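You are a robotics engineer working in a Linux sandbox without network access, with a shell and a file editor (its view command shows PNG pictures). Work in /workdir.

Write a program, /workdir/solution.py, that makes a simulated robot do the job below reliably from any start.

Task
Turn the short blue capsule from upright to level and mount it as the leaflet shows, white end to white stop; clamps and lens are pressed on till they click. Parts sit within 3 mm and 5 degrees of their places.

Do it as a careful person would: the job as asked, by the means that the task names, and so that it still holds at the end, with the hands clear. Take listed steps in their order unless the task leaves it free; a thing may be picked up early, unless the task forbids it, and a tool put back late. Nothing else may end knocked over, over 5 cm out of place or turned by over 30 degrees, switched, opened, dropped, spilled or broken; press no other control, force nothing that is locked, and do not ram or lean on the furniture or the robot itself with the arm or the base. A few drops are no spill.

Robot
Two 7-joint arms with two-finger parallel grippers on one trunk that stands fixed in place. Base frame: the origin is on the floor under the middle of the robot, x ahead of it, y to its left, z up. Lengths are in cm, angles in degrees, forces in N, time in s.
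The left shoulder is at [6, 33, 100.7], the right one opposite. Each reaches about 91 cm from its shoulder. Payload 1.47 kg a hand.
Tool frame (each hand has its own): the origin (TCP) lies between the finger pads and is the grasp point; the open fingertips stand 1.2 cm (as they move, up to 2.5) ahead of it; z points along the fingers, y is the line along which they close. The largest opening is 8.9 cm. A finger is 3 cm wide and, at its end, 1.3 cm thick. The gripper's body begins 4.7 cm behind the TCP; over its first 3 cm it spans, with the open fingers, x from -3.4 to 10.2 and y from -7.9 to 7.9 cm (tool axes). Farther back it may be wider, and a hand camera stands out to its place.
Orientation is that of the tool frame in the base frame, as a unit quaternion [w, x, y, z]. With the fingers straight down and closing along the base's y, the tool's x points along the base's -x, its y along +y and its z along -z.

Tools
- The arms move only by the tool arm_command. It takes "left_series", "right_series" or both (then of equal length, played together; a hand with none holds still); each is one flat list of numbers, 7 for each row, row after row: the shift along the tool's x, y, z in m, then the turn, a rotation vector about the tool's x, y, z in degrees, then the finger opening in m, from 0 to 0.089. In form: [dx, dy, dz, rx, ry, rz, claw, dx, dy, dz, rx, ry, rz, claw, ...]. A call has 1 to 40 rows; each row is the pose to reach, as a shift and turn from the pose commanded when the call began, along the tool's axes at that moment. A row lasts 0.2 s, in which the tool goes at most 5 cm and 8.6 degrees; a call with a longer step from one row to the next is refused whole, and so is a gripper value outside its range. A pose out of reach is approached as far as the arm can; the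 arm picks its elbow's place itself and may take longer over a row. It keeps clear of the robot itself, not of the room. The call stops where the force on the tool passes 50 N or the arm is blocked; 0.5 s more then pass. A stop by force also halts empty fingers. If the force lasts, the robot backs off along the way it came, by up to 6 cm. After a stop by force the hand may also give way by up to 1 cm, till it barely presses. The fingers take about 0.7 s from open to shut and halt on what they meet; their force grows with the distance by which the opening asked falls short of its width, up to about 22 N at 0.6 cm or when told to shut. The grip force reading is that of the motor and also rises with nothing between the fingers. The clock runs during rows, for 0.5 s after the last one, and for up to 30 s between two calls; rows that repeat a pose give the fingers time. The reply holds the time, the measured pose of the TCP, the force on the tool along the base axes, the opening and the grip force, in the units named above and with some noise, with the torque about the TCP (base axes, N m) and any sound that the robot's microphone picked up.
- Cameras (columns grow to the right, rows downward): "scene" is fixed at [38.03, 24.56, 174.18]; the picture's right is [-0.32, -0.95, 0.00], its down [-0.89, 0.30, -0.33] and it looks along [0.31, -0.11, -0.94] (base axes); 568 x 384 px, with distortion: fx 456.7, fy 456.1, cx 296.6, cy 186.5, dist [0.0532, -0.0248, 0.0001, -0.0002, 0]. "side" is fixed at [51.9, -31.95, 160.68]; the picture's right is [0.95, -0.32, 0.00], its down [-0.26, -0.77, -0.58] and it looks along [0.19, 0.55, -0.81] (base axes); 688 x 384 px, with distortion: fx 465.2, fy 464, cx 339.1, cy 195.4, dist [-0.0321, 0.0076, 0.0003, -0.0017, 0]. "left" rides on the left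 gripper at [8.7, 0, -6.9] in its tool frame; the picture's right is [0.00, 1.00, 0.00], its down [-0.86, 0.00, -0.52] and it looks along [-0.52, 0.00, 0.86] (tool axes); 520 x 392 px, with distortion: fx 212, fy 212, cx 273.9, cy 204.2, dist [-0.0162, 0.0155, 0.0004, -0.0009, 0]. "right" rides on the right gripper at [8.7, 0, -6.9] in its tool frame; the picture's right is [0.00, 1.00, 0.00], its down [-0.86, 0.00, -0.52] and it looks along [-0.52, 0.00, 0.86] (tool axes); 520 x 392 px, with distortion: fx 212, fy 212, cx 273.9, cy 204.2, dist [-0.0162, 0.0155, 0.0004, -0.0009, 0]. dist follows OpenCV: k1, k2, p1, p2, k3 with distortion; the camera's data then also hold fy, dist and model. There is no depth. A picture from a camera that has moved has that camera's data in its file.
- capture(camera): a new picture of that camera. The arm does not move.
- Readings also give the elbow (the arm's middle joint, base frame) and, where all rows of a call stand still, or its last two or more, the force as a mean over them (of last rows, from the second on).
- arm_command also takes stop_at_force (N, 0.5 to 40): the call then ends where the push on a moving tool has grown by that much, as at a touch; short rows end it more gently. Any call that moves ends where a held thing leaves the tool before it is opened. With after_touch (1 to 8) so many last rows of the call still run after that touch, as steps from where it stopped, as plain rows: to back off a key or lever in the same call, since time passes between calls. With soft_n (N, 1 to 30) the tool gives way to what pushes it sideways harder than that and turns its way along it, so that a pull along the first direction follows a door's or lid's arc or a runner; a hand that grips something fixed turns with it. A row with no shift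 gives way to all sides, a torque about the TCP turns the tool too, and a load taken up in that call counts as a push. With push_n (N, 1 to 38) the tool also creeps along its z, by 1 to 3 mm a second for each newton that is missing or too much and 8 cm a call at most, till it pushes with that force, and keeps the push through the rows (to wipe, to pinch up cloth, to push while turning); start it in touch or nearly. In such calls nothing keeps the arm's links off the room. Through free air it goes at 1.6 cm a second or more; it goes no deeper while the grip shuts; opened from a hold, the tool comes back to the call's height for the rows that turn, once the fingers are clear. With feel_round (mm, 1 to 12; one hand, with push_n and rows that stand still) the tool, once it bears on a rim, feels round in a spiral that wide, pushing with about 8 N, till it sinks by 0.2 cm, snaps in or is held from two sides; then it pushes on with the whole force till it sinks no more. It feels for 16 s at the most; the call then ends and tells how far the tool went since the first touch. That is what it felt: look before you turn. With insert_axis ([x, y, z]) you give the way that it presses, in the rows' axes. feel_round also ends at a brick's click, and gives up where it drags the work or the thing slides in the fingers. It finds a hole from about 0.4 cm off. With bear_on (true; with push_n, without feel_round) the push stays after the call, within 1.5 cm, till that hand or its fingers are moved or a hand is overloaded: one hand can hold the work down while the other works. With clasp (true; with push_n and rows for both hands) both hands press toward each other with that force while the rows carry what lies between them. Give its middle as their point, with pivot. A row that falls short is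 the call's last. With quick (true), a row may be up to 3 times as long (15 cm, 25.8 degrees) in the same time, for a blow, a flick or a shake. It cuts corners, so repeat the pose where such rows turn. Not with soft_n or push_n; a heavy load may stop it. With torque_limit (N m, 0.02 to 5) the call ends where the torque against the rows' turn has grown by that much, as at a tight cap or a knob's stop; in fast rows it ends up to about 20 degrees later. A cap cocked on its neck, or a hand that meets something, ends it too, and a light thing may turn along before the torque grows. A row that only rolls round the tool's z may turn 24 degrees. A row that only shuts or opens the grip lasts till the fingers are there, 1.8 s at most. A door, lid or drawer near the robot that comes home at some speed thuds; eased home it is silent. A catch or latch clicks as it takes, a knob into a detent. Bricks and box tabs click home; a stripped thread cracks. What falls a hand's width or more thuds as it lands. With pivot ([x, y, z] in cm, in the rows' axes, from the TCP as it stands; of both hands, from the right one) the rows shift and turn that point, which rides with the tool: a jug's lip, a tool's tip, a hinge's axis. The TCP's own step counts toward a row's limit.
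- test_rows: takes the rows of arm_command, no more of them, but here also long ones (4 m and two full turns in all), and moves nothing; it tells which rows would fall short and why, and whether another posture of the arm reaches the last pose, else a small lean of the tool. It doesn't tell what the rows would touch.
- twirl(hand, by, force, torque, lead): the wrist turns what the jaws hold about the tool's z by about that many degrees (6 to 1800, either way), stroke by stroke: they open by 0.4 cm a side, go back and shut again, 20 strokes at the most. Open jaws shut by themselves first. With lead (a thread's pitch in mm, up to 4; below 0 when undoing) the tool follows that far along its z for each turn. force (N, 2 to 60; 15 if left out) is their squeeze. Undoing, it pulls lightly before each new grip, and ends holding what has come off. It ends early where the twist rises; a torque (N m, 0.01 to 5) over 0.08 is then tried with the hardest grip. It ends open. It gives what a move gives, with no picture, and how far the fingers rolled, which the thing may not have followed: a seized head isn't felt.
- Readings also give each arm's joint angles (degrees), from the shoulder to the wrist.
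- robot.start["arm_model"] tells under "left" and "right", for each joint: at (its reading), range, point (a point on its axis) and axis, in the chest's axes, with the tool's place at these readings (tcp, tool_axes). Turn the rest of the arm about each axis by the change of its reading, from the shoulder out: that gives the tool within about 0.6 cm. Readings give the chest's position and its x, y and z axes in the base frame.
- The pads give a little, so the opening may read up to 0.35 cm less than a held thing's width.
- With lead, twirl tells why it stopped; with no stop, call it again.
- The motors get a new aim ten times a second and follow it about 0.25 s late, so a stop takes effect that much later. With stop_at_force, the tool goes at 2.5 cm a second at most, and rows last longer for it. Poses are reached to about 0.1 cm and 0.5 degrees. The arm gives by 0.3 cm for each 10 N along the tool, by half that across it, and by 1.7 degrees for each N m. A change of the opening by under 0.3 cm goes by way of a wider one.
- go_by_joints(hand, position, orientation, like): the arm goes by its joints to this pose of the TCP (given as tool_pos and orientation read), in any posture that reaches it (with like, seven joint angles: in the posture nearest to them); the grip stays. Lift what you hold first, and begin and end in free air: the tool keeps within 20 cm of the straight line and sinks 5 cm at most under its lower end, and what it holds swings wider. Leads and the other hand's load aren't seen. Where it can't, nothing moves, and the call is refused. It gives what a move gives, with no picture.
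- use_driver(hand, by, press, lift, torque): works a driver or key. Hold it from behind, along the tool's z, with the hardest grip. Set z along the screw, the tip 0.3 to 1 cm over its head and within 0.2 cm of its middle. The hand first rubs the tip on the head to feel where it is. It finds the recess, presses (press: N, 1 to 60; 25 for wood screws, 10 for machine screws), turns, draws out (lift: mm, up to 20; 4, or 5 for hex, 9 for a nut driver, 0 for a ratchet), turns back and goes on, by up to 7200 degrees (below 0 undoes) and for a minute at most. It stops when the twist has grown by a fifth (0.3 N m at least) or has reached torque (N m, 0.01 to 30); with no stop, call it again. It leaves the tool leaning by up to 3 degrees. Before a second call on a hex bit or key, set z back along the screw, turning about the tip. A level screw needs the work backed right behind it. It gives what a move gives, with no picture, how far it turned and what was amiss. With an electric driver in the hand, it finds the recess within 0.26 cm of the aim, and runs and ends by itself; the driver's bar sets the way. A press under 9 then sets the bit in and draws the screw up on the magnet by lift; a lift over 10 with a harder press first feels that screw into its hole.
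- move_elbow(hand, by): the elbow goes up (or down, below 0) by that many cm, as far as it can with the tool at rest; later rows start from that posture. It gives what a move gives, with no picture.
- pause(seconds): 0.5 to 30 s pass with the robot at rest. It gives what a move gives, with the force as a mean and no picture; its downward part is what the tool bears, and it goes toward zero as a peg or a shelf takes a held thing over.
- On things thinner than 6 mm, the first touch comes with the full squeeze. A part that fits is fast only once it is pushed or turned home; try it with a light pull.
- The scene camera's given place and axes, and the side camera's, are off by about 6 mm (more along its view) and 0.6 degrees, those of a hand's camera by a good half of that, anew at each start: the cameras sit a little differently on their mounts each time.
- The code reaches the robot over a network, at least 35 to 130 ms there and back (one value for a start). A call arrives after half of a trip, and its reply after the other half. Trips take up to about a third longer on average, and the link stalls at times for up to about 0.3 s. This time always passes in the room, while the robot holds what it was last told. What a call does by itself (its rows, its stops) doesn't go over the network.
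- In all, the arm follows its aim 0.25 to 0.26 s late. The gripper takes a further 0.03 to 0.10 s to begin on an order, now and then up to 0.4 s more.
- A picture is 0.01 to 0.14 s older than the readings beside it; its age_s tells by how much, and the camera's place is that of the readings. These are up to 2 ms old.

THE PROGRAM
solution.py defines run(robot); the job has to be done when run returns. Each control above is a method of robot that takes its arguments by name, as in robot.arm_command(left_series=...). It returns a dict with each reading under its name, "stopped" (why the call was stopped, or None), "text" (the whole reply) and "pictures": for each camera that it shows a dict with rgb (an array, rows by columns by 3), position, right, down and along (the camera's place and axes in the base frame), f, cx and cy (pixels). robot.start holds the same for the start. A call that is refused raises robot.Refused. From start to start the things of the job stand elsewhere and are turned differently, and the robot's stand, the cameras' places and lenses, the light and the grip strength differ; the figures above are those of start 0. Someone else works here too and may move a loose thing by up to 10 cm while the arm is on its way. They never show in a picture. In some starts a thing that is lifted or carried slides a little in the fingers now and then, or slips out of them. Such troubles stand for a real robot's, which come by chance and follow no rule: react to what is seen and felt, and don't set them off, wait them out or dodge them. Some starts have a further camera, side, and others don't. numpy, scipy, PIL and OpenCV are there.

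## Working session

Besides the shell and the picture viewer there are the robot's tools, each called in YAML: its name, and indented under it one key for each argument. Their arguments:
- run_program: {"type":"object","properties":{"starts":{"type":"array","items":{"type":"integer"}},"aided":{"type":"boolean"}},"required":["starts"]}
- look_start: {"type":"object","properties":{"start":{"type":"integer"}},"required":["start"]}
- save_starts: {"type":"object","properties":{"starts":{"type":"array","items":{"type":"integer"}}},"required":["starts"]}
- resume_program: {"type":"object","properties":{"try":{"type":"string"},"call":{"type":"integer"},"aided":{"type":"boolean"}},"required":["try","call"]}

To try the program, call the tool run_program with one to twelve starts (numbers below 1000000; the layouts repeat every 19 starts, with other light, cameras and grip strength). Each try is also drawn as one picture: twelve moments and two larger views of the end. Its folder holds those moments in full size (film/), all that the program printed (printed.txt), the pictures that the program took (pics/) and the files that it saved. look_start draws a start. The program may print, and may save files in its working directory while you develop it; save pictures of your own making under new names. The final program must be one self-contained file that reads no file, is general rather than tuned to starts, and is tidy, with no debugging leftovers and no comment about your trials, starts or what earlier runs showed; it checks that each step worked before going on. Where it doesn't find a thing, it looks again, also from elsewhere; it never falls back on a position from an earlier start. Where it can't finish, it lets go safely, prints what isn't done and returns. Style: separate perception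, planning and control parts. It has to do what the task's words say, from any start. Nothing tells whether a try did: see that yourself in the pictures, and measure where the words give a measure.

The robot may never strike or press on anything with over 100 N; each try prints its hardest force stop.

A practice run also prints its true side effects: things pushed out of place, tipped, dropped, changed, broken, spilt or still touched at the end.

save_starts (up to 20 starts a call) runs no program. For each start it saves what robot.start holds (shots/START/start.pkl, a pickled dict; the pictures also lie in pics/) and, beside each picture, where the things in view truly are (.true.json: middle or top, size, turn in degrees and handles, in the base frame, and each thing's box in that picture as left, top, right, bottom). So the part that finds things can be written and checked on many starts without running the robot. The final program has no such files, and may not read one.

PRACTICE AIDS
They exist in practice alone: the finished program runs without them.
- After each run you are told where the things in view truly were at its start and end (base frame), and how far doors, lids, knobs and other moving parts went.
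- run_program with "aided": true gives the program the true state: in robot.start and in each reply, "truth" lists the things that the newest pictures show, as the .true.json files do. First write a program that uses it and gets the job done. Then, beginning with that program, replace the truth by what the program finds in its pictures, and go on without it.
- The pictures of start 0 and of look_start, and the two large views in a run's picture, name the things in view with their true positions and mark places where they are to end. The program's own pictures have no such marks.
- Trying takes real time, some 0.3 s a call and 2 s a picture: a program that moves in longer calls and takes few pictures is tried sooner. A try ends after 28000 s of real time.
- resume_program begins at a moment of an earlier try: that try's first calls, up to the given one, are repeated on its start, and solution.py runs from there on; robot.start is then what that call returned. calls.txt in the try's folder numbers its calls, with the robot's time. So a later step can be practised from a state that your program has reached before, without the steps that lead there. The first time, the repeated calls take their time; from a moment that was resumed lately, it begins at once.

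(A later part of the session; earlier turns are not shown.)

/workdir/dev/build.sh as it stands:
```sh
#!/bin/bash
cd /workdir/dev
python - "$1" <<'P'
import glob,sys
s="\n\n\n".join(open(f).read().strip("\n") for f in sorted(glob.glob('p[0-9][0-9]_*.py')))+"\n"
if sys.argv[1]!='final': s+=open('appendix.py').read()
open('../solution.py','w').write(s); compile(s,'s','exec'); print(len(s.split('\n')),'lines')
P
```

View /workdir/m1.png

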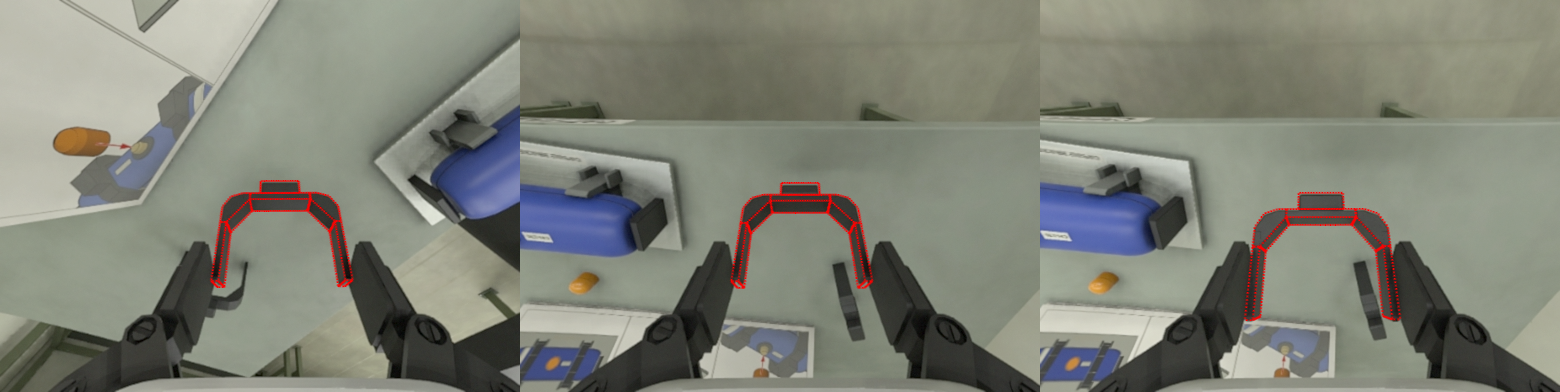

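```bash
cd /workdir/dev; export OMP_NUM_THREADS=1 OPENBLAS_NUM_THREADS=1; (python tplan.py 0 10 > /tmp/a.txt 2>&1 &) ; python tplan.py 10 19 > /tmp/b.txt 2>&1; sleep 25; cat /tmp/a.txt /tmp/b.txt | grep -v look | sed -E 's/ q=\[[^]]*\]//g' | cut -c1-170; ./build.sh
```

```text
0   capsule l g21 w5.6 gc0.6 tilt80 c=0.7 -> l g21 w5.6 gc0.6 tilt10 c=0.0 SEAT 2 2 2.0s 0.6s
0   clamp l g0 w7.8 gc0.0 tilt0 c=0.0 -> l g0 w7.8 gc0.0 tilt0 c=0.2 SEAT 1 1 4.3s 0.4s
0   clamp l g3 w7.8 gc0.6 tilt20 c=0.0 -> l g3 w7.8 gc0.6 tilt20 c=0.1 SEAT 1 2 1.4s 0.4s
0   lens l g1 w2.2 gc0.2 tilt10 c=0.3 -> l g1 w2.2 gc0.2 tilt10 c=0.2 SEAT 1 1 6.2s 0.2s
1   capsule r g33 w5.6 gc1.0 tilt50 c=0.3 -> r g33 w5.6 gc1.0 tilt40 c=0.3 SEAT 1 1 1.5s 0.5s
1   clamp r g1 w7.8 gc0.2 tilt10 c=0.0 -> r g1 w7.8 gc0.2 tilt10 c=0.1 SEAT 1 1 4.7s 0.3s
1   clamp l g3 w7.8 gc0.6 tilt20 c=0.0 -> l g3 w7.8 gc0.6 tilt20 c=0.1 SEAT 1 1 1.5s 0.4s
1   lens l g3 w2.2 gc0.6 tilt20 c=0.2 -> l g3 w2.2 gc0.6 tilt20 c=0.6 SEAT 1 1 5.7s 0.2s
2   capsule l g30 w5.6 gc0.6 tilt60 c=0.4 -> l g30 w5.6 gc0.6 tilt30 c=0.1 SEAT 2 2 1.9s 0.5s
2   clamp l g0 w7.8 gc0.0 tilt0 c=0.0 -> l g0 w7.8 gc0.0 tilt0 c=0.2 SEAT 1 1 3.9s 0.3s
2   clamp l g0 w7.8 gc0.0 tilt0 c=0.0 -> l g0 w7.8 gc0.0 tilt0 c=0.2 SEAT 1 1 1.4s 0.2s
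2   lens l g2 w2.2 gc0.2 tilt10 c=0.3 -> l g2 w2.2 gc0.2 tilt10 c=0.2 SEAT 1 1 7.3s 0.2s
3   capsule l g36 w5.6 gc1.6 tilt40 c=0.5 -> l g36 w5.6 gc1.6 tilt50 c=0.5 DOWN [ 59.83 -33.   120.  ] 1 1 1.5s 0.4s
3   capsule r g9 w5.6 gc0.1 tilt10 c=0.0 -> r g9 w5.6 gc0.1 tilt10 c=0.0 SEAT 1 1 1.5s 0.3s
3   clamp l g0 w7.8 gc0.0 tilt0 c=0.0 -> l g0 w7.8 gc0.0 tilt0 c=0.0 DOWN [58.31  0.    0.  ] 1 1 3.6s 0.2s
3   clamp r g0 w7.8 gc0.0 tilt0 c=0.0 -> r g0 w7.8 gc0.0 tilt0 c=0.2 SEAT 1 1 3.6s 0.2s
3   clamp l g0 w7.8 gc0.0 tilt0 c=0.0 -> l g0 w7.8 gc0.0 tilt0 c=0.0 DOWN [ 58.31   3.   180.  ] 1 1 1.3s 0.2s
3   clamp r g3 w7.8 gc0.6 tilt20 c=0.0 -> r g3 w7.8 gc0.6 tilt20 c=0.1 SEAT 1 1 1.4s 0.3s
3   lens r g3 w2.2 gc0.6 tilt20 c=0.2 -> r g3 w2.2 gc0.6 tilt20 c=0.1 SEAT 1 1 6.3s 0.2s
4   capsule r g31 w5.6 gc1.0 tilt60 c=1.7 -> r g31 w5.6 gc1.0 tilt30 c=0.1 SEAT 1 1 1.3s 0.4s
4   clamp r g3 w7.8 gc0.6 tilt20 c=0.1 -> r g3 w7.8 gc0.6 tilt20 c=0.2 SEAT 1 1 3.8s 0.2s
4   clamp r g3 w7.8 gc0.6 tilt20 c=0.9 -> r g3 w7.8 gc0.6 tilt20 c=0.2 SEAT 1 1 1.2s 0.3s
4   lens l g3 w2.2 gc0.6 tilt20 c=0.2 -> l g3 w2.2 gc0.6 tilt20 c=0.2 SEAT 1 1 5.3s 0.2s
5   capsule r g31 w5.6 gc1.0 tilt60 c=0.5 -> r g31 w5.6 gc1.0 tilt30 c=0.1 SEAT 1 1 1.6s 0.4s
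5   clamp l g0 w7.8 gc0.0 tilt0 c=0.0 -> l g0 w7.8 gc0.0 tilt0 c=0.2 SEAT 1 1 4.3s 0.2s
5   clamp l g1 w7.8 gc0.2 tilt10 c=0.0 -> l g1 w7.8 gc0.2 tilt10 c=0.1 SEAT 1 1 1.2s 0.2s
5   lens r g1 w2.2 gc0.2 tilt10 c=0.4 -> r g1 w2.2 gc0.2 tilt10 c=0.2 SEAT 1 1 7.5s 0.2s
6   capsule r g30 w5.6 gc0.6 tilt60 c=0.6 -> r g30 w5.6 gc0.6 tilt30 c=0.8 DOWN [ 59.83 -30.    30.  ] 1 1 1.5s 0.5s
6   capsule r g9 w5.6 gc0.1 tilt10 c=0.0 -> r g9 w5.6 gc0.1 tilt10 c=0.0 SEAT 1 1 1.6s 0.2s
6   clamp r g5 w7.8 gc1.4 tilt30 c=0.1 -> r g5 w7.8 gc1.4 tilt30 c=0.2 SEAT 1 1 3.9s 0.3s
6   clamp l g2 w7.8 gc0.2 tilt10 c=0.0 -> l g2 w7.8 gc0.2 tilt10 c=0.0 DOWN [ 58.31  15.   180.  ] 1 1 1.4s 0.3s
6   clamp r g2 w7.8 gc0.2 tilt10 c=0.1 -> r g2 w7.8 gc0.2 tilt10 c=0.1 SEAT 1 1 1.4s 0.5s
6   lens l g1 w2.2 gc0.2 tilt10 c=0.3 -> l g1 w2.2 gc0.2 tilt10 c=0.5 SEAT 1 1 5.2s 0.2s
7   capsule r g30 w5.6 gc0.6 tilt60 c=2.0 -> r g30 w5.6 gc0.6 tilt30 c=0.1 SEAT 1 1 1.4s 0.4s
7   clamp l g0 w7.8 gc0.0 tilt0 c=0.0 -> l g0 w7.8 gc0.0 tilt0 c=0.2 SEAT 1 1 3.6s 0.3s
7   clamp l g3 w7.8 gc0.6 tilt20 c=0.0 -> l g3 w7.8 gc0.6 tilt20 c=0.2 SEAT 1 1 1.1s 0.2s
7   lens l g1 w2.2 gc0.2 tilt10 c=0.3 -> l g1 w2.2 gc0.2 tilt10 c=0.2 SEAT 1 1 8.0s 0.2s
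8   capsule r g30 w5.6 gc0.6 tilt60 c=0.6 -> r g30 w5.6 gc0.6 tilt30 c=0.1 SEAT 1 1 1.4s 0.4s
8   clamp l g5 w7.8 gc1.4 tilt30 c=0.1 -> l g5 w7.8 gc1.4 tilt30 c=0.2 SEAT 1 1 3.2s 0.3s
8   clamp l g7 w7.8 gc3.2 tilt45 c=0.5 -> l g7 w7.8 gc3.2 tilt45 c=0.7 DOWN [ 58.31   3.   180.  ] 1 1 1.3s 0.4s
8   clamp r g3 w7.8 gc0.6 tilt20 c=0.0 -> r g3 w7.8 gc0.6 tilt20 c=0.1 SEAT 1 1 1.4s 0.3s
8   lens r g5 w2.2 gc1.4 tilt30 c=1.2 -> r g5 w2.2 gc1.4 tilt30 c=0.1 SEAT 1 1 5.1s 0.3s
9   capsule r g30 w5.6 gc0.6 tilt60 c=1.9 -> r g30 w5.6 gc0.6 tilt30 c=0.5 DOWN [ 59.83 -33.    30.  ] 1 1 1.4s 0.4s
9   capsule r g9 w5.6 gc0.1 tilt10 c=0.0 -> r g9 w5.6 gc0.1 tilt10 c=0.0 SEAT 1 1 1.5s 0.2s
9   clamp l g0 w7.8 gc0.0 tilt0 c=0.0 -> l g0 w7.8 gc0.0 tilt0 c=0.0 DOWN [58.31  0.    0.  ] 1 1 3.7s 0.4s
9   clamp r g0 w7.8 gc0.0 tilt0 c=0.0 -> r g0 w7.8 gc0.0 tilt0 c=0.2 SEAT 1 1 3.7s 0.3s
9   clamp l g0 w7.8 gc0.0 tilt0 c=0.0 -> l g0 w7.8 gc0.0 tilt0 c=0.0 DOWN [58.31  0.    0.  ] 1 1 1.3s 0.4s
9   clamp r g3 w7.8 gc0.6 tilt20 c=0.0 -> r g3 w7.8 gc0.6 tilt20 c=0.1 SEAT 1 1 1.3s 0.2s
9   lens r g1 w2.2 gc0.2 tilt10 c=0.3 -> r g1 w2.2 gc0.2 tilt10 c=0.2 SEAT 1 1 6.3s 0.2s
10   capsule l g34 w5.6 gc1.4 tilt50 c=0.2 -> l g34 w5.6 gc1.4 tilt40 c=0.8 DOWN [ 59.83 -33.   120.  ] 2 1 2.6s 0.6s
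10   capsule r g15 w5.6 gc0.0 tilt0 c=0.0 -> r g15 w5.6 gc0.0 tilt0 c=0.0 SEAT 1 1 2.3s 0.5s
10   clamp l g0 w7.8 gc0.0 tilt0 c=0.0 -> l g0 w7.8 gc0.0 tilt0 c=0.0 DOWN [ 58.31   6.   180.  ] 1 1 4.8s 0.2s
10   clamp r g0 w7.8 gc0.0 tilt0 c=0.0 -> r g0 w7.8 gc0.0 tilt0 c=0.2 SEAT 1 1 6.4s 0.4s
10   clamp l g0 w7.8 gc0.0 tilt0 c=0.0 -> l g0 w7.8 gc0.0 tilt0 c=0.0 DOWN [ 58.31   6.   180.  ] 1 1 1.7s 0.3s
10   clamp r g1 w7.8 gc0.2 tilt10 c=0.0 -> r g1 w7.8 gc0.2 tilt10 c=0.1 SEAT 1 1 1.7s 0.3s
10   lens l g3 w2.2 gc0.6 tilt20 c=0.2 -> l g3 w2.2 gc0.6 tilt20 c=0.2 SEAT 1 1 7.3s 0.2s
11   capsule r g17 w5.6 gc0.4 tilt90 c=0.8 -> r g17 w5.6 gc0.4 tilt0 c=0.0 DOWN [59.83 -6.    0.  ] 1 1 1.9s 0.4s
11   capsule l g15 w5.6 gc0.0 tilt0 c=0.0 -> l g15 w5.6 gc0.0 tilt0 c=0.0 SEAT 1 1 2.2s 0.3s
11   clamp l g0 w7.8 gc0.0 tilt0 c=0.0 -> l g0 w7.8 gc0.0 tilt0 c=0.2 SEAT 1 1 3.7s 0.3s
11   clamp l g1 w7.8 gc0.2 tilt10 c=0.0 -> l g1 w7.8 gc0.2 tilt10 c=0.1 SEAT 1 1 1.3s 0.3s
11   lens l g5 w2.2 gc1.4 tilt30 c=0.2 -> l g5 w2.2 gc1.4 tilt30 c=0.0 SEAT 1 1 6.1s 0.2s
12   capsule l g36 w5.6 gc1.6 tilt40 c=0.1 -> l g36 w5.6 gc1.6 tilt50 c=0.5 DOWN [ 59.83 -33.   120.  ] 1 1 1.8s 0.5s
12   capsule r g9 w5.6 gc0.1 tilt10 c=0.0 -> r g9 w5.6 gc0.1 tilt10 c=0.0 SEAT 1 1 1.8s 0.5s
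12   clamp r g0 w7.8 gc0.0 tilt0 c=0.0 -> r g0 w7.8 gc0.0 tilt0 c=0.2 SEAT 1 1 3.5s 0.2s
12   clamp l g0 w7.8 gc0.0 tilt0 c=0.0 -> l g0 w7.8 gc0.0 tilt0 c=0.0 DOWN [ 58.31  15.   180.  ] 1 1 1.1s 0.2s
12   clamp r g1 w7.8 gc0.2 tilt10 c=0.1 -> r g1 w7.8 gc0.2 tilt10 c=0.5 SEAT 1 1 1.1s 0.3s
12   lens r g1 w2.2 gc0.2 tilt10 c=0.3 -> r g1 w2.2 gc0.2 tilt10 c=0.2 SEAT 1 1 6.5s 0.2s
13   capsule r g31 w5.6 gc1.0 tilt60 c=0.8 -> r g31 w5.6 gc1.0 tilt30 c=0.1 SEAT 1 1 1.4s 0.5s
13   clamp l g2 w7.8 gc0.2 tilt10 c=0.0 -> l g2 w7.8 gc0.2 tilt10 c=0.4 SEAT 1 1 3.8s 0.3s
13   clamp l g3 w7.8 gc0.6 tilt20 c=0.0 -> l g3 w7.8 gc0.6 tilt20 c=1.0 SEAT 1 2 1.0s 0.3s
13   lens l g3 w2.2 gc0.6 tilt20 c=0.2 -> l g3 w2.2 gc0.6 tilt20 c=0.2 SEAT 1 1 5.0s 0.2s
14   capsule l g15 w5.6 gc0.0 tilt90 c=1.8 -> l g15 w5.6 gc0.0 tilt0 c=0.7 SEAT 2 2 1.5s 0.5s
14   clamp l g0 w7.8 gc0.0 tilt0 c=0.0 -> l g0 w7.8 gc0.0 tilt0 c=0.2 SEAT 1 1 3.7s 0.2s
14   clamp l g3 w7.8 gc0.6 tilt20 c=0.0 -> l g3 w7.8 gc0.6 tilt20 c=0.1 SEAT 1 1 1.3s 0.3s
14   lens l g3 w2.2 gc0.6 tilt20 c=0.2 -> l g3 w2.2 gc0.6 tilt20 c=0.1 SEAT 1 1 5.5s 0.2s
15   capsule l g30 w5.6 gc0.6 tilt60 c=0.7 -> l g30 w5.6 gc0.6 tilt30 c=0.1 SEAT 1 1 1.5s 0.5s
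15   clamp l g0 w7.8 gc0.0 tilt0 c=0.0 -> l g0 w7.8 gc0.0 tilt0 c=0.2 SEAT 1 1 4.1s 0.3s
15   clamp l g3 w7.8 gc0.6 tilt20 c=0.0 -> l g3 w7.8 gc0.6 tilt20 c=0.1 SEAT 1 1 1.1s 0.2s
15   lens l g1 w2.2 gc0.2 tilt10 c=0.3 -> l g1 w2.2 gc0.2 tilt10 c=0.2 SEAT 1 1 7.8s 0.2s
16   capsule l g34 w5.6 gc1.4 tilt50 c=0.6 -> l g34 w5.6 gc1.4 tilt40 c=0.1 SEAT 2 1 1.8s 0.6s
16   clamp l g0 w7.8 gc0.0 tilt0 c=0.0 -> l g0 w7.8 gc0.0 tilt0 c=0.2 SEAT 1 1 4.0s 0.4s
16   clamp l g1 w7.8 gc0.2 tilt10 c=0.1 -> l g1 w7.8 gc0.2 tilt10 c=0.5 SEAT 1 1 1.0s 0.3s
16   lens r g1 w2.2 gc0.2 tilt10 c=0.3 -> r g1 w2.2 gc0.2 tilt10 c=0.2 SEAT 1 1 6.9s 0.2s
17   capsule l g30 w5.6 gc0.6 tilt60 c=0.3 -> l g30 w5.6 gc0.6 tilt30 c=0.5 DOWN [59.83 33.   30.  ] 1 2 3.1s 0.4s
17   capsule l g6 w5.6 gc0.2 tilt20 c=0.1 -> l g6 w5.6 gc0.2 tilt20 c=0.0 SEAT 1 1 1.9s 0.4s
17   clamp l g1 w7.8 gc0.2 tilt10 c=0.0 -> l g1 w7.8 gc0.2 tilt10 c=0.1 SEAT 1 1 3.7s 0.4s
17   clamp l g5 w7.8 gc1.4 tilt30 c=0.1 -> l g5 w7.8 gc1.4 tilt30 c=1.1 SEAT 1 1 1.0s 0.2s
17   lens r g1 w2.2 gc0.2 tilt10 c=0.3 -> r g1 w2.2 gc0.2 tilt10 c=0.3 SEAT 1 1 7.9s 0.2s
18   capsule r g36 w5.6 gc1.6 tilt40 c=0.5 -> r g36 w5.6 gc1.6 tilt50 c=0.2 DOWN [ 59.83 -27.    90.  ] 1 1 1.6s 0.3s
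18   capsule r g9 w5.6 gc0.1 tilt10 c=0.0 -> r g9 w5.6 gc0.1 tilt10 c=0.0 SEAT 1 1 1.9s 0.3s
18   clamp l g2 w7.8 gc0.2 tilt10 c=0.0 -> l g2 w7.8 gc0.2 tilt10 c=0.4 SEAT 1 1 3.9s 0.4s
18   clamp l g3 w7.8 gc0.6 tilt20 c=0.0 -> l g3 w7.8 gc0.6 tilt20 c=1.1 SEAT 1 1 1.2s 0.2s
18   lens l g1 w2.2 gc0.2 tilt10 c=0.3 -> l g1 w2.2 gc0.2 tilt10 c=0.3 SEAT 1 1 6.3s 0.2s
2348 lines
```

run_program:
  starts: [100,101,102,103,104,105,106,107,108,109,110,111]

```text
start 100: the program ran to its end; ended at 293 s after 158 calls; force stops 0; side effects: none; picture: runs/032_start100/film.png
truly, at the start (base frame, cm): capsule bracket middle [61.0, -2.2, 76.6], turned -99.0 degrees; short blue capsule middle [70.4, -23.1, 82.5], turned -159.0 degrees; black strap clamp middle [74.4, 27.5, 77.5], turned -71.0 degrees; black strap clamp middle [66.2, 16.3, 77.5], turned -62.0 degrees; orange lens middle [73.7, -7.0, 75.1], turned 7.0 degrees
truly, at the end (base frame, cm): capsule bracket middle [61.0, -2.3, 76.6], turned -99.0 degrees; short blue capsule middle [61.0, -2.3, 78.5], turned -99.0 degrees; black strap clamp middle [60.3, -6.8, 78.4], turned -99.0 degrees; black strap clamp middle [61.7, 2.3, 78.4], turned -99.0 degrees; orange lens middle [61.0, -2.3, 81.5], turned 43.0 degrees
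Done: capsule, both clamps and lens are mounted.

start 101: the program ran to its end; ended at 373 s after 209 calls; force stops 0; side effects: none; picture: runs/032_start101/film.png
truly, at the start (base frame, cm): capsule bracket middle [69.3, -3.4, 76.6], turned 71.0 degrees; short blue capsule middle [75.9, -22.7, 82.5], turned -170.0 degrees; black strap clamp middle [58.3, 28.0, 77.5], turned -122.0 degrees; black strap clamp middle [73.6, 19.1, 77.5], turned -78.0 degrees; orange lens middle [69.4, 34.3, 75.1], turned 104.0 degrees
truly, at the end (base frame, cm): capsule bracket middle [69.4, -3.3, 76.6], turned 71.0 degrees; short blue capsule middle [69.4, -3.3, 78.5], turned 71.0 degrees; black strap clamp middle [70.9, 1.1, 78.4], turned -109.0 degrees; black strap clamp middle [68.0, -7.6, 78.4], turned -109.0 degrees; orange lens middle [69.4, -3.3, 81.5], turned 73.0 degrees
Done: capsule, both clamps and lens are mounted.

start 102: the program ran to its end; ended at 276 s after 151 calls; force stops 0; side effects: none; picture: runs/032_start102/film.png
truly, at the start (base frame, cm): capsule bracket middle [68.5, 2.1, 76.6], turned -85.0 degrees; short blue capsule middle [62.4, -23.1, 82.5], turned -162.0 degrees; black strap clamp middle [59.2, 31.8, 77.5], turned -105.0 degrees; black strap clamp middle [65.9, 17.2, 77.5], turned -87.0 degrees; orange lens middle [55.0, -7.6, 75.1], turned -177.0 degrees
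truly, at the end (base frame, cm): capsule bracket middle [68.3, 2.0, 76.6], turned -85.0 degrees; short blue capsule middle [68.4, 2.0, 78.5], turned -85.0 degrees; black strap clamp middle [68.7, -2.6, 78.4], turned -85.0 degrees; black strap clamp middle [67.9, 6.6, 78.4], turned 95.0 degrees; orange lens middle [68.4, 2.0, 81.5], turned 156.0 degrees
Done: capsule, both clamps and lens are mounted.

start 103: the program ran to its end; ended at 335 s after 187 calls; force stops 0; side effects: none; picture: runs/032_start103/film.png
truly, at the start (base frame, cm): capsule bracket middle [73.7, -14.5, 76.6], turned 170.0 degrees; short blue capsule middle [74.1, -33.8, 82.5], turned 159.0 degrees; black strap clamp middle [71.8, 27.2, 77.5], turned -61.0 degrees; black strap clamp middle [79.8, 3.3, 77.5], turned -69.0 degrees; orange lens middle [74.7, 12.7, 75.1], turned -70.0 degrees
truly, at the end (base frame, cm): capsule bracket middle [73.8, -14.4, 76.6], turned 170.0 degrees; short blue capsule middle [73.9, -14.5, 78.5], turned 170.0 degrees; black strap clamp middle [69.3, -13.7, 78.4], turned -10.0 degrees; black strap clamp middle [78.3, -15.2, 78.4], turned -10.0 degrees; orange lens middle [73.9, -14.5, 81.5], turned -82.0 degrees
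Done: capsule, both clamps and lens are mounted.

start 104: the program ran to its end; ended at 525 s after 282 calls; force stops 0; side effects: none; picture: runs/032_start104/film.png
truly, at the start (base frame, cm): capsule bracket middle [73.0, -11.8, 76.6], turned 27.0 degrees; short blue capsule middle [62.2, -27.2, 82.5], turned -159.0 degrees; black strap clamp middle [68.6, 26.3, 77.5], turned -81.0 degrees; black strap clamp middle [60.9, 17.3, 77.5], turned -55.0 degrees; orange lens middle [68.4, 3.3, 75.1], turned 84.0 degrees
truly, at the end (base frame, cm): capsule bracket middle [72.8, -11.8, 76.6], turned 27.0 degrees; short blue capsule middle [72.9, -11.8, 78.5], turned 27.0 degrees; black strap clamp middle [76.9, -9.8, 78.4], turned 27.0 degrees; black strap clamp middle [68.7, -13.9, 78.4], turned 27.0 degrees; orange lens middle [72.9, -11.8, 81.5], turned 100.0 degrees
Done: capsule, both clamps and lens are mounted.

start 105: the program ran to its end; ended at 535 s after 278 calls; force stops 0; side effects: none; picture: runs/032_start105/film.png
truly, at the start (base frame, cm): capsule bracket middle [67.8, -7.5, 76.6], turned 45.0 degrees; short blue capsule middle [61.2, -23.5, 82.5], turned 178.0 degrees; black strap clamp middle [72.8, 26.7, 77.5], turned -125.0 degrees; black strap clamp middle [62.2, 24.6, 77.5], turned -69.0 degrees; orange lens middle [69.8, 11.4, 75.1], turned -91.0 degrees
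truly, at the end (base frame, cm): capsule bracket middle [67.8, -7.5, 76.6], turned 45.0 degrees; short blue capsule middle [67.7, -7.5, 78.5], turned 45.0 degrees; black strap clamp middle [64.5, -10.7, 78.4], turned 45.0 degrees; black strap clamp middle [71.0, -4.2, 78.4], turned 45.0 degrees; orange lens middle [67.7, -7.5, 81.5], turned -98.0 degrees
Trouble: the clamp is not where the grasp was planned.
Trouble: the clamp is no longer where it was.
Done: capsule, both clamps and lens are mounted.

start 106: the program ran to its end; ended at 438 s after 240 calls; force stops 0; side effects: none; picture: runs/032_start106/film.png
truly, at the start (base frame, cm): capsule bracket middle [68.6, 14.5, 76.6], turned -17.0 degrees; short blue capsule middle [73.2, -23.6, 82.5], turned 142.0 degrees; black strap clamp middle [64.8, 32.0, 77.5], turned -103.0 degrees; black strap clamp middle [62.0, 26.7, 77.5], turned -71.0 degrees; orange lens middle [79.1, -0.6, 75.1], turned -2.0 degrees
truly, at the end (base frame, cm): capsule bracket middle [68.8, 14.4, 76.6], turned -17.0 degrees; short blue capsule middle [68.9, 14.3, 78.5], turned -17.0 degrees; black strap clamp middle [64.4, 15.7, 78.4], turned -17.0 degrees; black strap clamp middle [73.2, 13.0, 78.4], turned 163.0 degrees; orange lens middle [68.9, 14.3, 81.5], turned 7.0 degrees
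Done: capsule, both clamps and lens are mounted.

start 107: the program ran to its end; ended at 413 s after 222 calls; force stops 0; side effects: none; picture: runs/032_start107/film.png
truly, at the start (base frame, cm): capsule bracket middle [72.7, -16.3, 76.6], turned -49.0 degrees; short blue capsule middle [55.6, -24.0, 82.5], turned 157.0 degrees; black strap clamp middle [61.9, 22.6, 77.5], turned -71.0 degrees; black strap clamp middle [55.5, -2.5, 77.5], turned -52.0 degrees; orange lens middle [63.3, 1.2, 75.1], turned -49.0 degrees
truly, at the end (base frame, cm): capsule bracket middle [72.9, -16.4, 76.6], turned -49.0 degrees; short blue capsule middle [72.9, -16.4, 78.5], turned -48.0 degrees; black strap clamp middle [75.9, -19.9, 78.4], turned -49.0 degrees; black strap clamp middle [69.8, -13.0, 78.4], turned -48.0 degrees; orange lens middle [72.9, -16.4, 81.5], turned -116.0 degrees
Done: capsule, both clamps and lens are mounted.

start 108: the program ran to its end; ended at 291 s after 164 calls; force stops 0; side effects: none; picture: runs/032_start108/film.png
truly, at the start (base frame, cm): capsule bracket middle [63.0, -9.2, 76.6], turned -107.0 degrees; short blue capsule middle [66.1, -32.4, 82.5], turned 158.0 degrees; black strap clamp middle [73.5, 20.0, 77.5], turned -129.0 degrees; black strap clamp middle [59.0, 13.3, 77.5], turned -72.0 degrees; orange lens middle [81.3, 18.8, 75.1], turned -56.0 degrees
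truly, at the end (base frame, cm): capsule bracket middle [63.2, -9.4, 76.6], turned -106.0 degrees; short blue capsule middle [63.2, -9.4, 78.5], turned -107.0 degrees; black strap clamp middle [61.9, -13.8, 78.4], turned 74.0 degrees; black strap clamp middle [64.4, -5.0, 78.4], turned 74.0 degrees; orange lens middle [63.2, -9.4, 81.5], turned -70.0 degrees
Done: capsule, both clamps and lens are mounted.

start 109: the program ran to its end; ended at 360 s after 197 calls; force stops 0; side effects: none; picture: runs/032_start109/film.png
truly, at the start (base frame, cm): capsule bracket middle [66.9, -0.3, 76.6], turned -19.0 degrees; short blue capsule middle [56.3, -21.4, 82.5], turned 180.0 degrees; black strap clamp middle [73.2, 26.2, 77.5], turned -123.0 degrees; black strap clamp middle [71.8, 17.0, 77.5], turned -112.0 degrees; orange lens middle [81.6, 24.7, 75.1], turned -123.0 degrees
truly, at the end (base frame, cm): capsule bracket middle [66.9, -0.3, 76.6], turned -19.0 degrees; short blue capsule middle [66.9, -0.3, 78.5], turned -19.0 degrees; black strap clamp middle [62.5, 1.2, 78.4], turned -19.0 degrees; black strap clamp middle [71.2, -1.8, 78.4], turned 161.0 degrees; orange lens middle [66.9, -0.3, 81.5], turned -139.0 degrees
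Done: capsule, both clamps and lens are mounted.

start 110: the program ran to its end; ended at 294 s after 160 calls; force stops 0; side effects: none; picture: runs/032_start110/film.png
truly, at the start (base frame, cm): capsule bracket middle [68.4, 0.2, 76.6], turned -178.0 degrees; short blue capsule middle [59.9, -23.4, 82.5], turned -169.0 degrees; black strap clamp middle [72.9, 21.3, 77.5], turned -115.0 degrees; black strap clamp middle [57.1, 10.6, 77.5], turned -92.0 degrees; orange lens middle [60.7, -13.3, 75.1], turned 133.0 degrees
truly, at the end (base frame, cm): capsule bracket middle [68.4, 0.3, 76.6], turned -179.0 degrees; short blue capsule middle [68.3, 0.3, 78.5], turned -179.0 degrees; black strap clamp middle [73.0, 0.5, 78.4], turned -179.0 degrees; black strap clamp middle [63.8, 0.2, 78.4], turned 1.0 degrees; orange lens middle [68.3, 0.3, 81.5], turned 134.0 degrees
Done: capsule, both clamps and lens are mounted.

start 111: the program ran to its end; ended at 606 s after 321 calls; force stops 0; side effects: cm lens on the floor; picture: runs/032_start111/film.png
truly, at the start (base frame, cm): capsule bracket middle [63.2, -5.0, 76.6], turned -143.0 degrees; short blue capsule middle [54.6, -24.9, 82.5], turned -170.0 degrees; black strap clamp middle [74.9, 18.5, 77.5], turned -69.0 degrees; black strap clamp middle [61.0, 10.8, 77.5], turned -82.0 degrees; orange lens middle [69.5, -19.0, 75.1], turned -3.0 degrees
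truly, at the end (base frame, cm): capsule bracket middle [63.4, -4.9, 76.6], turned -143.0 degrees; short blue capsule middle [63.3, -4.9, 78.5], turned -143.0 degrees; black strap clamp middle [67.1, -2.1, 78.4], turned 37.0 degrees; black strap clamp middle [59.7, -7.7, 78.4], turned 37.0 degrees
Trouble: the lens is not where the grasp was planned.
Trouble: the lens does not go into its seat.
Trouble: the lens is no longer where it was.
Trouble: the lens is nowhere to be seen.
Trouble: the lens is nowhere to be seen.
Trouble: the lens is nowhere to be seen.
Not mounted: lens
```

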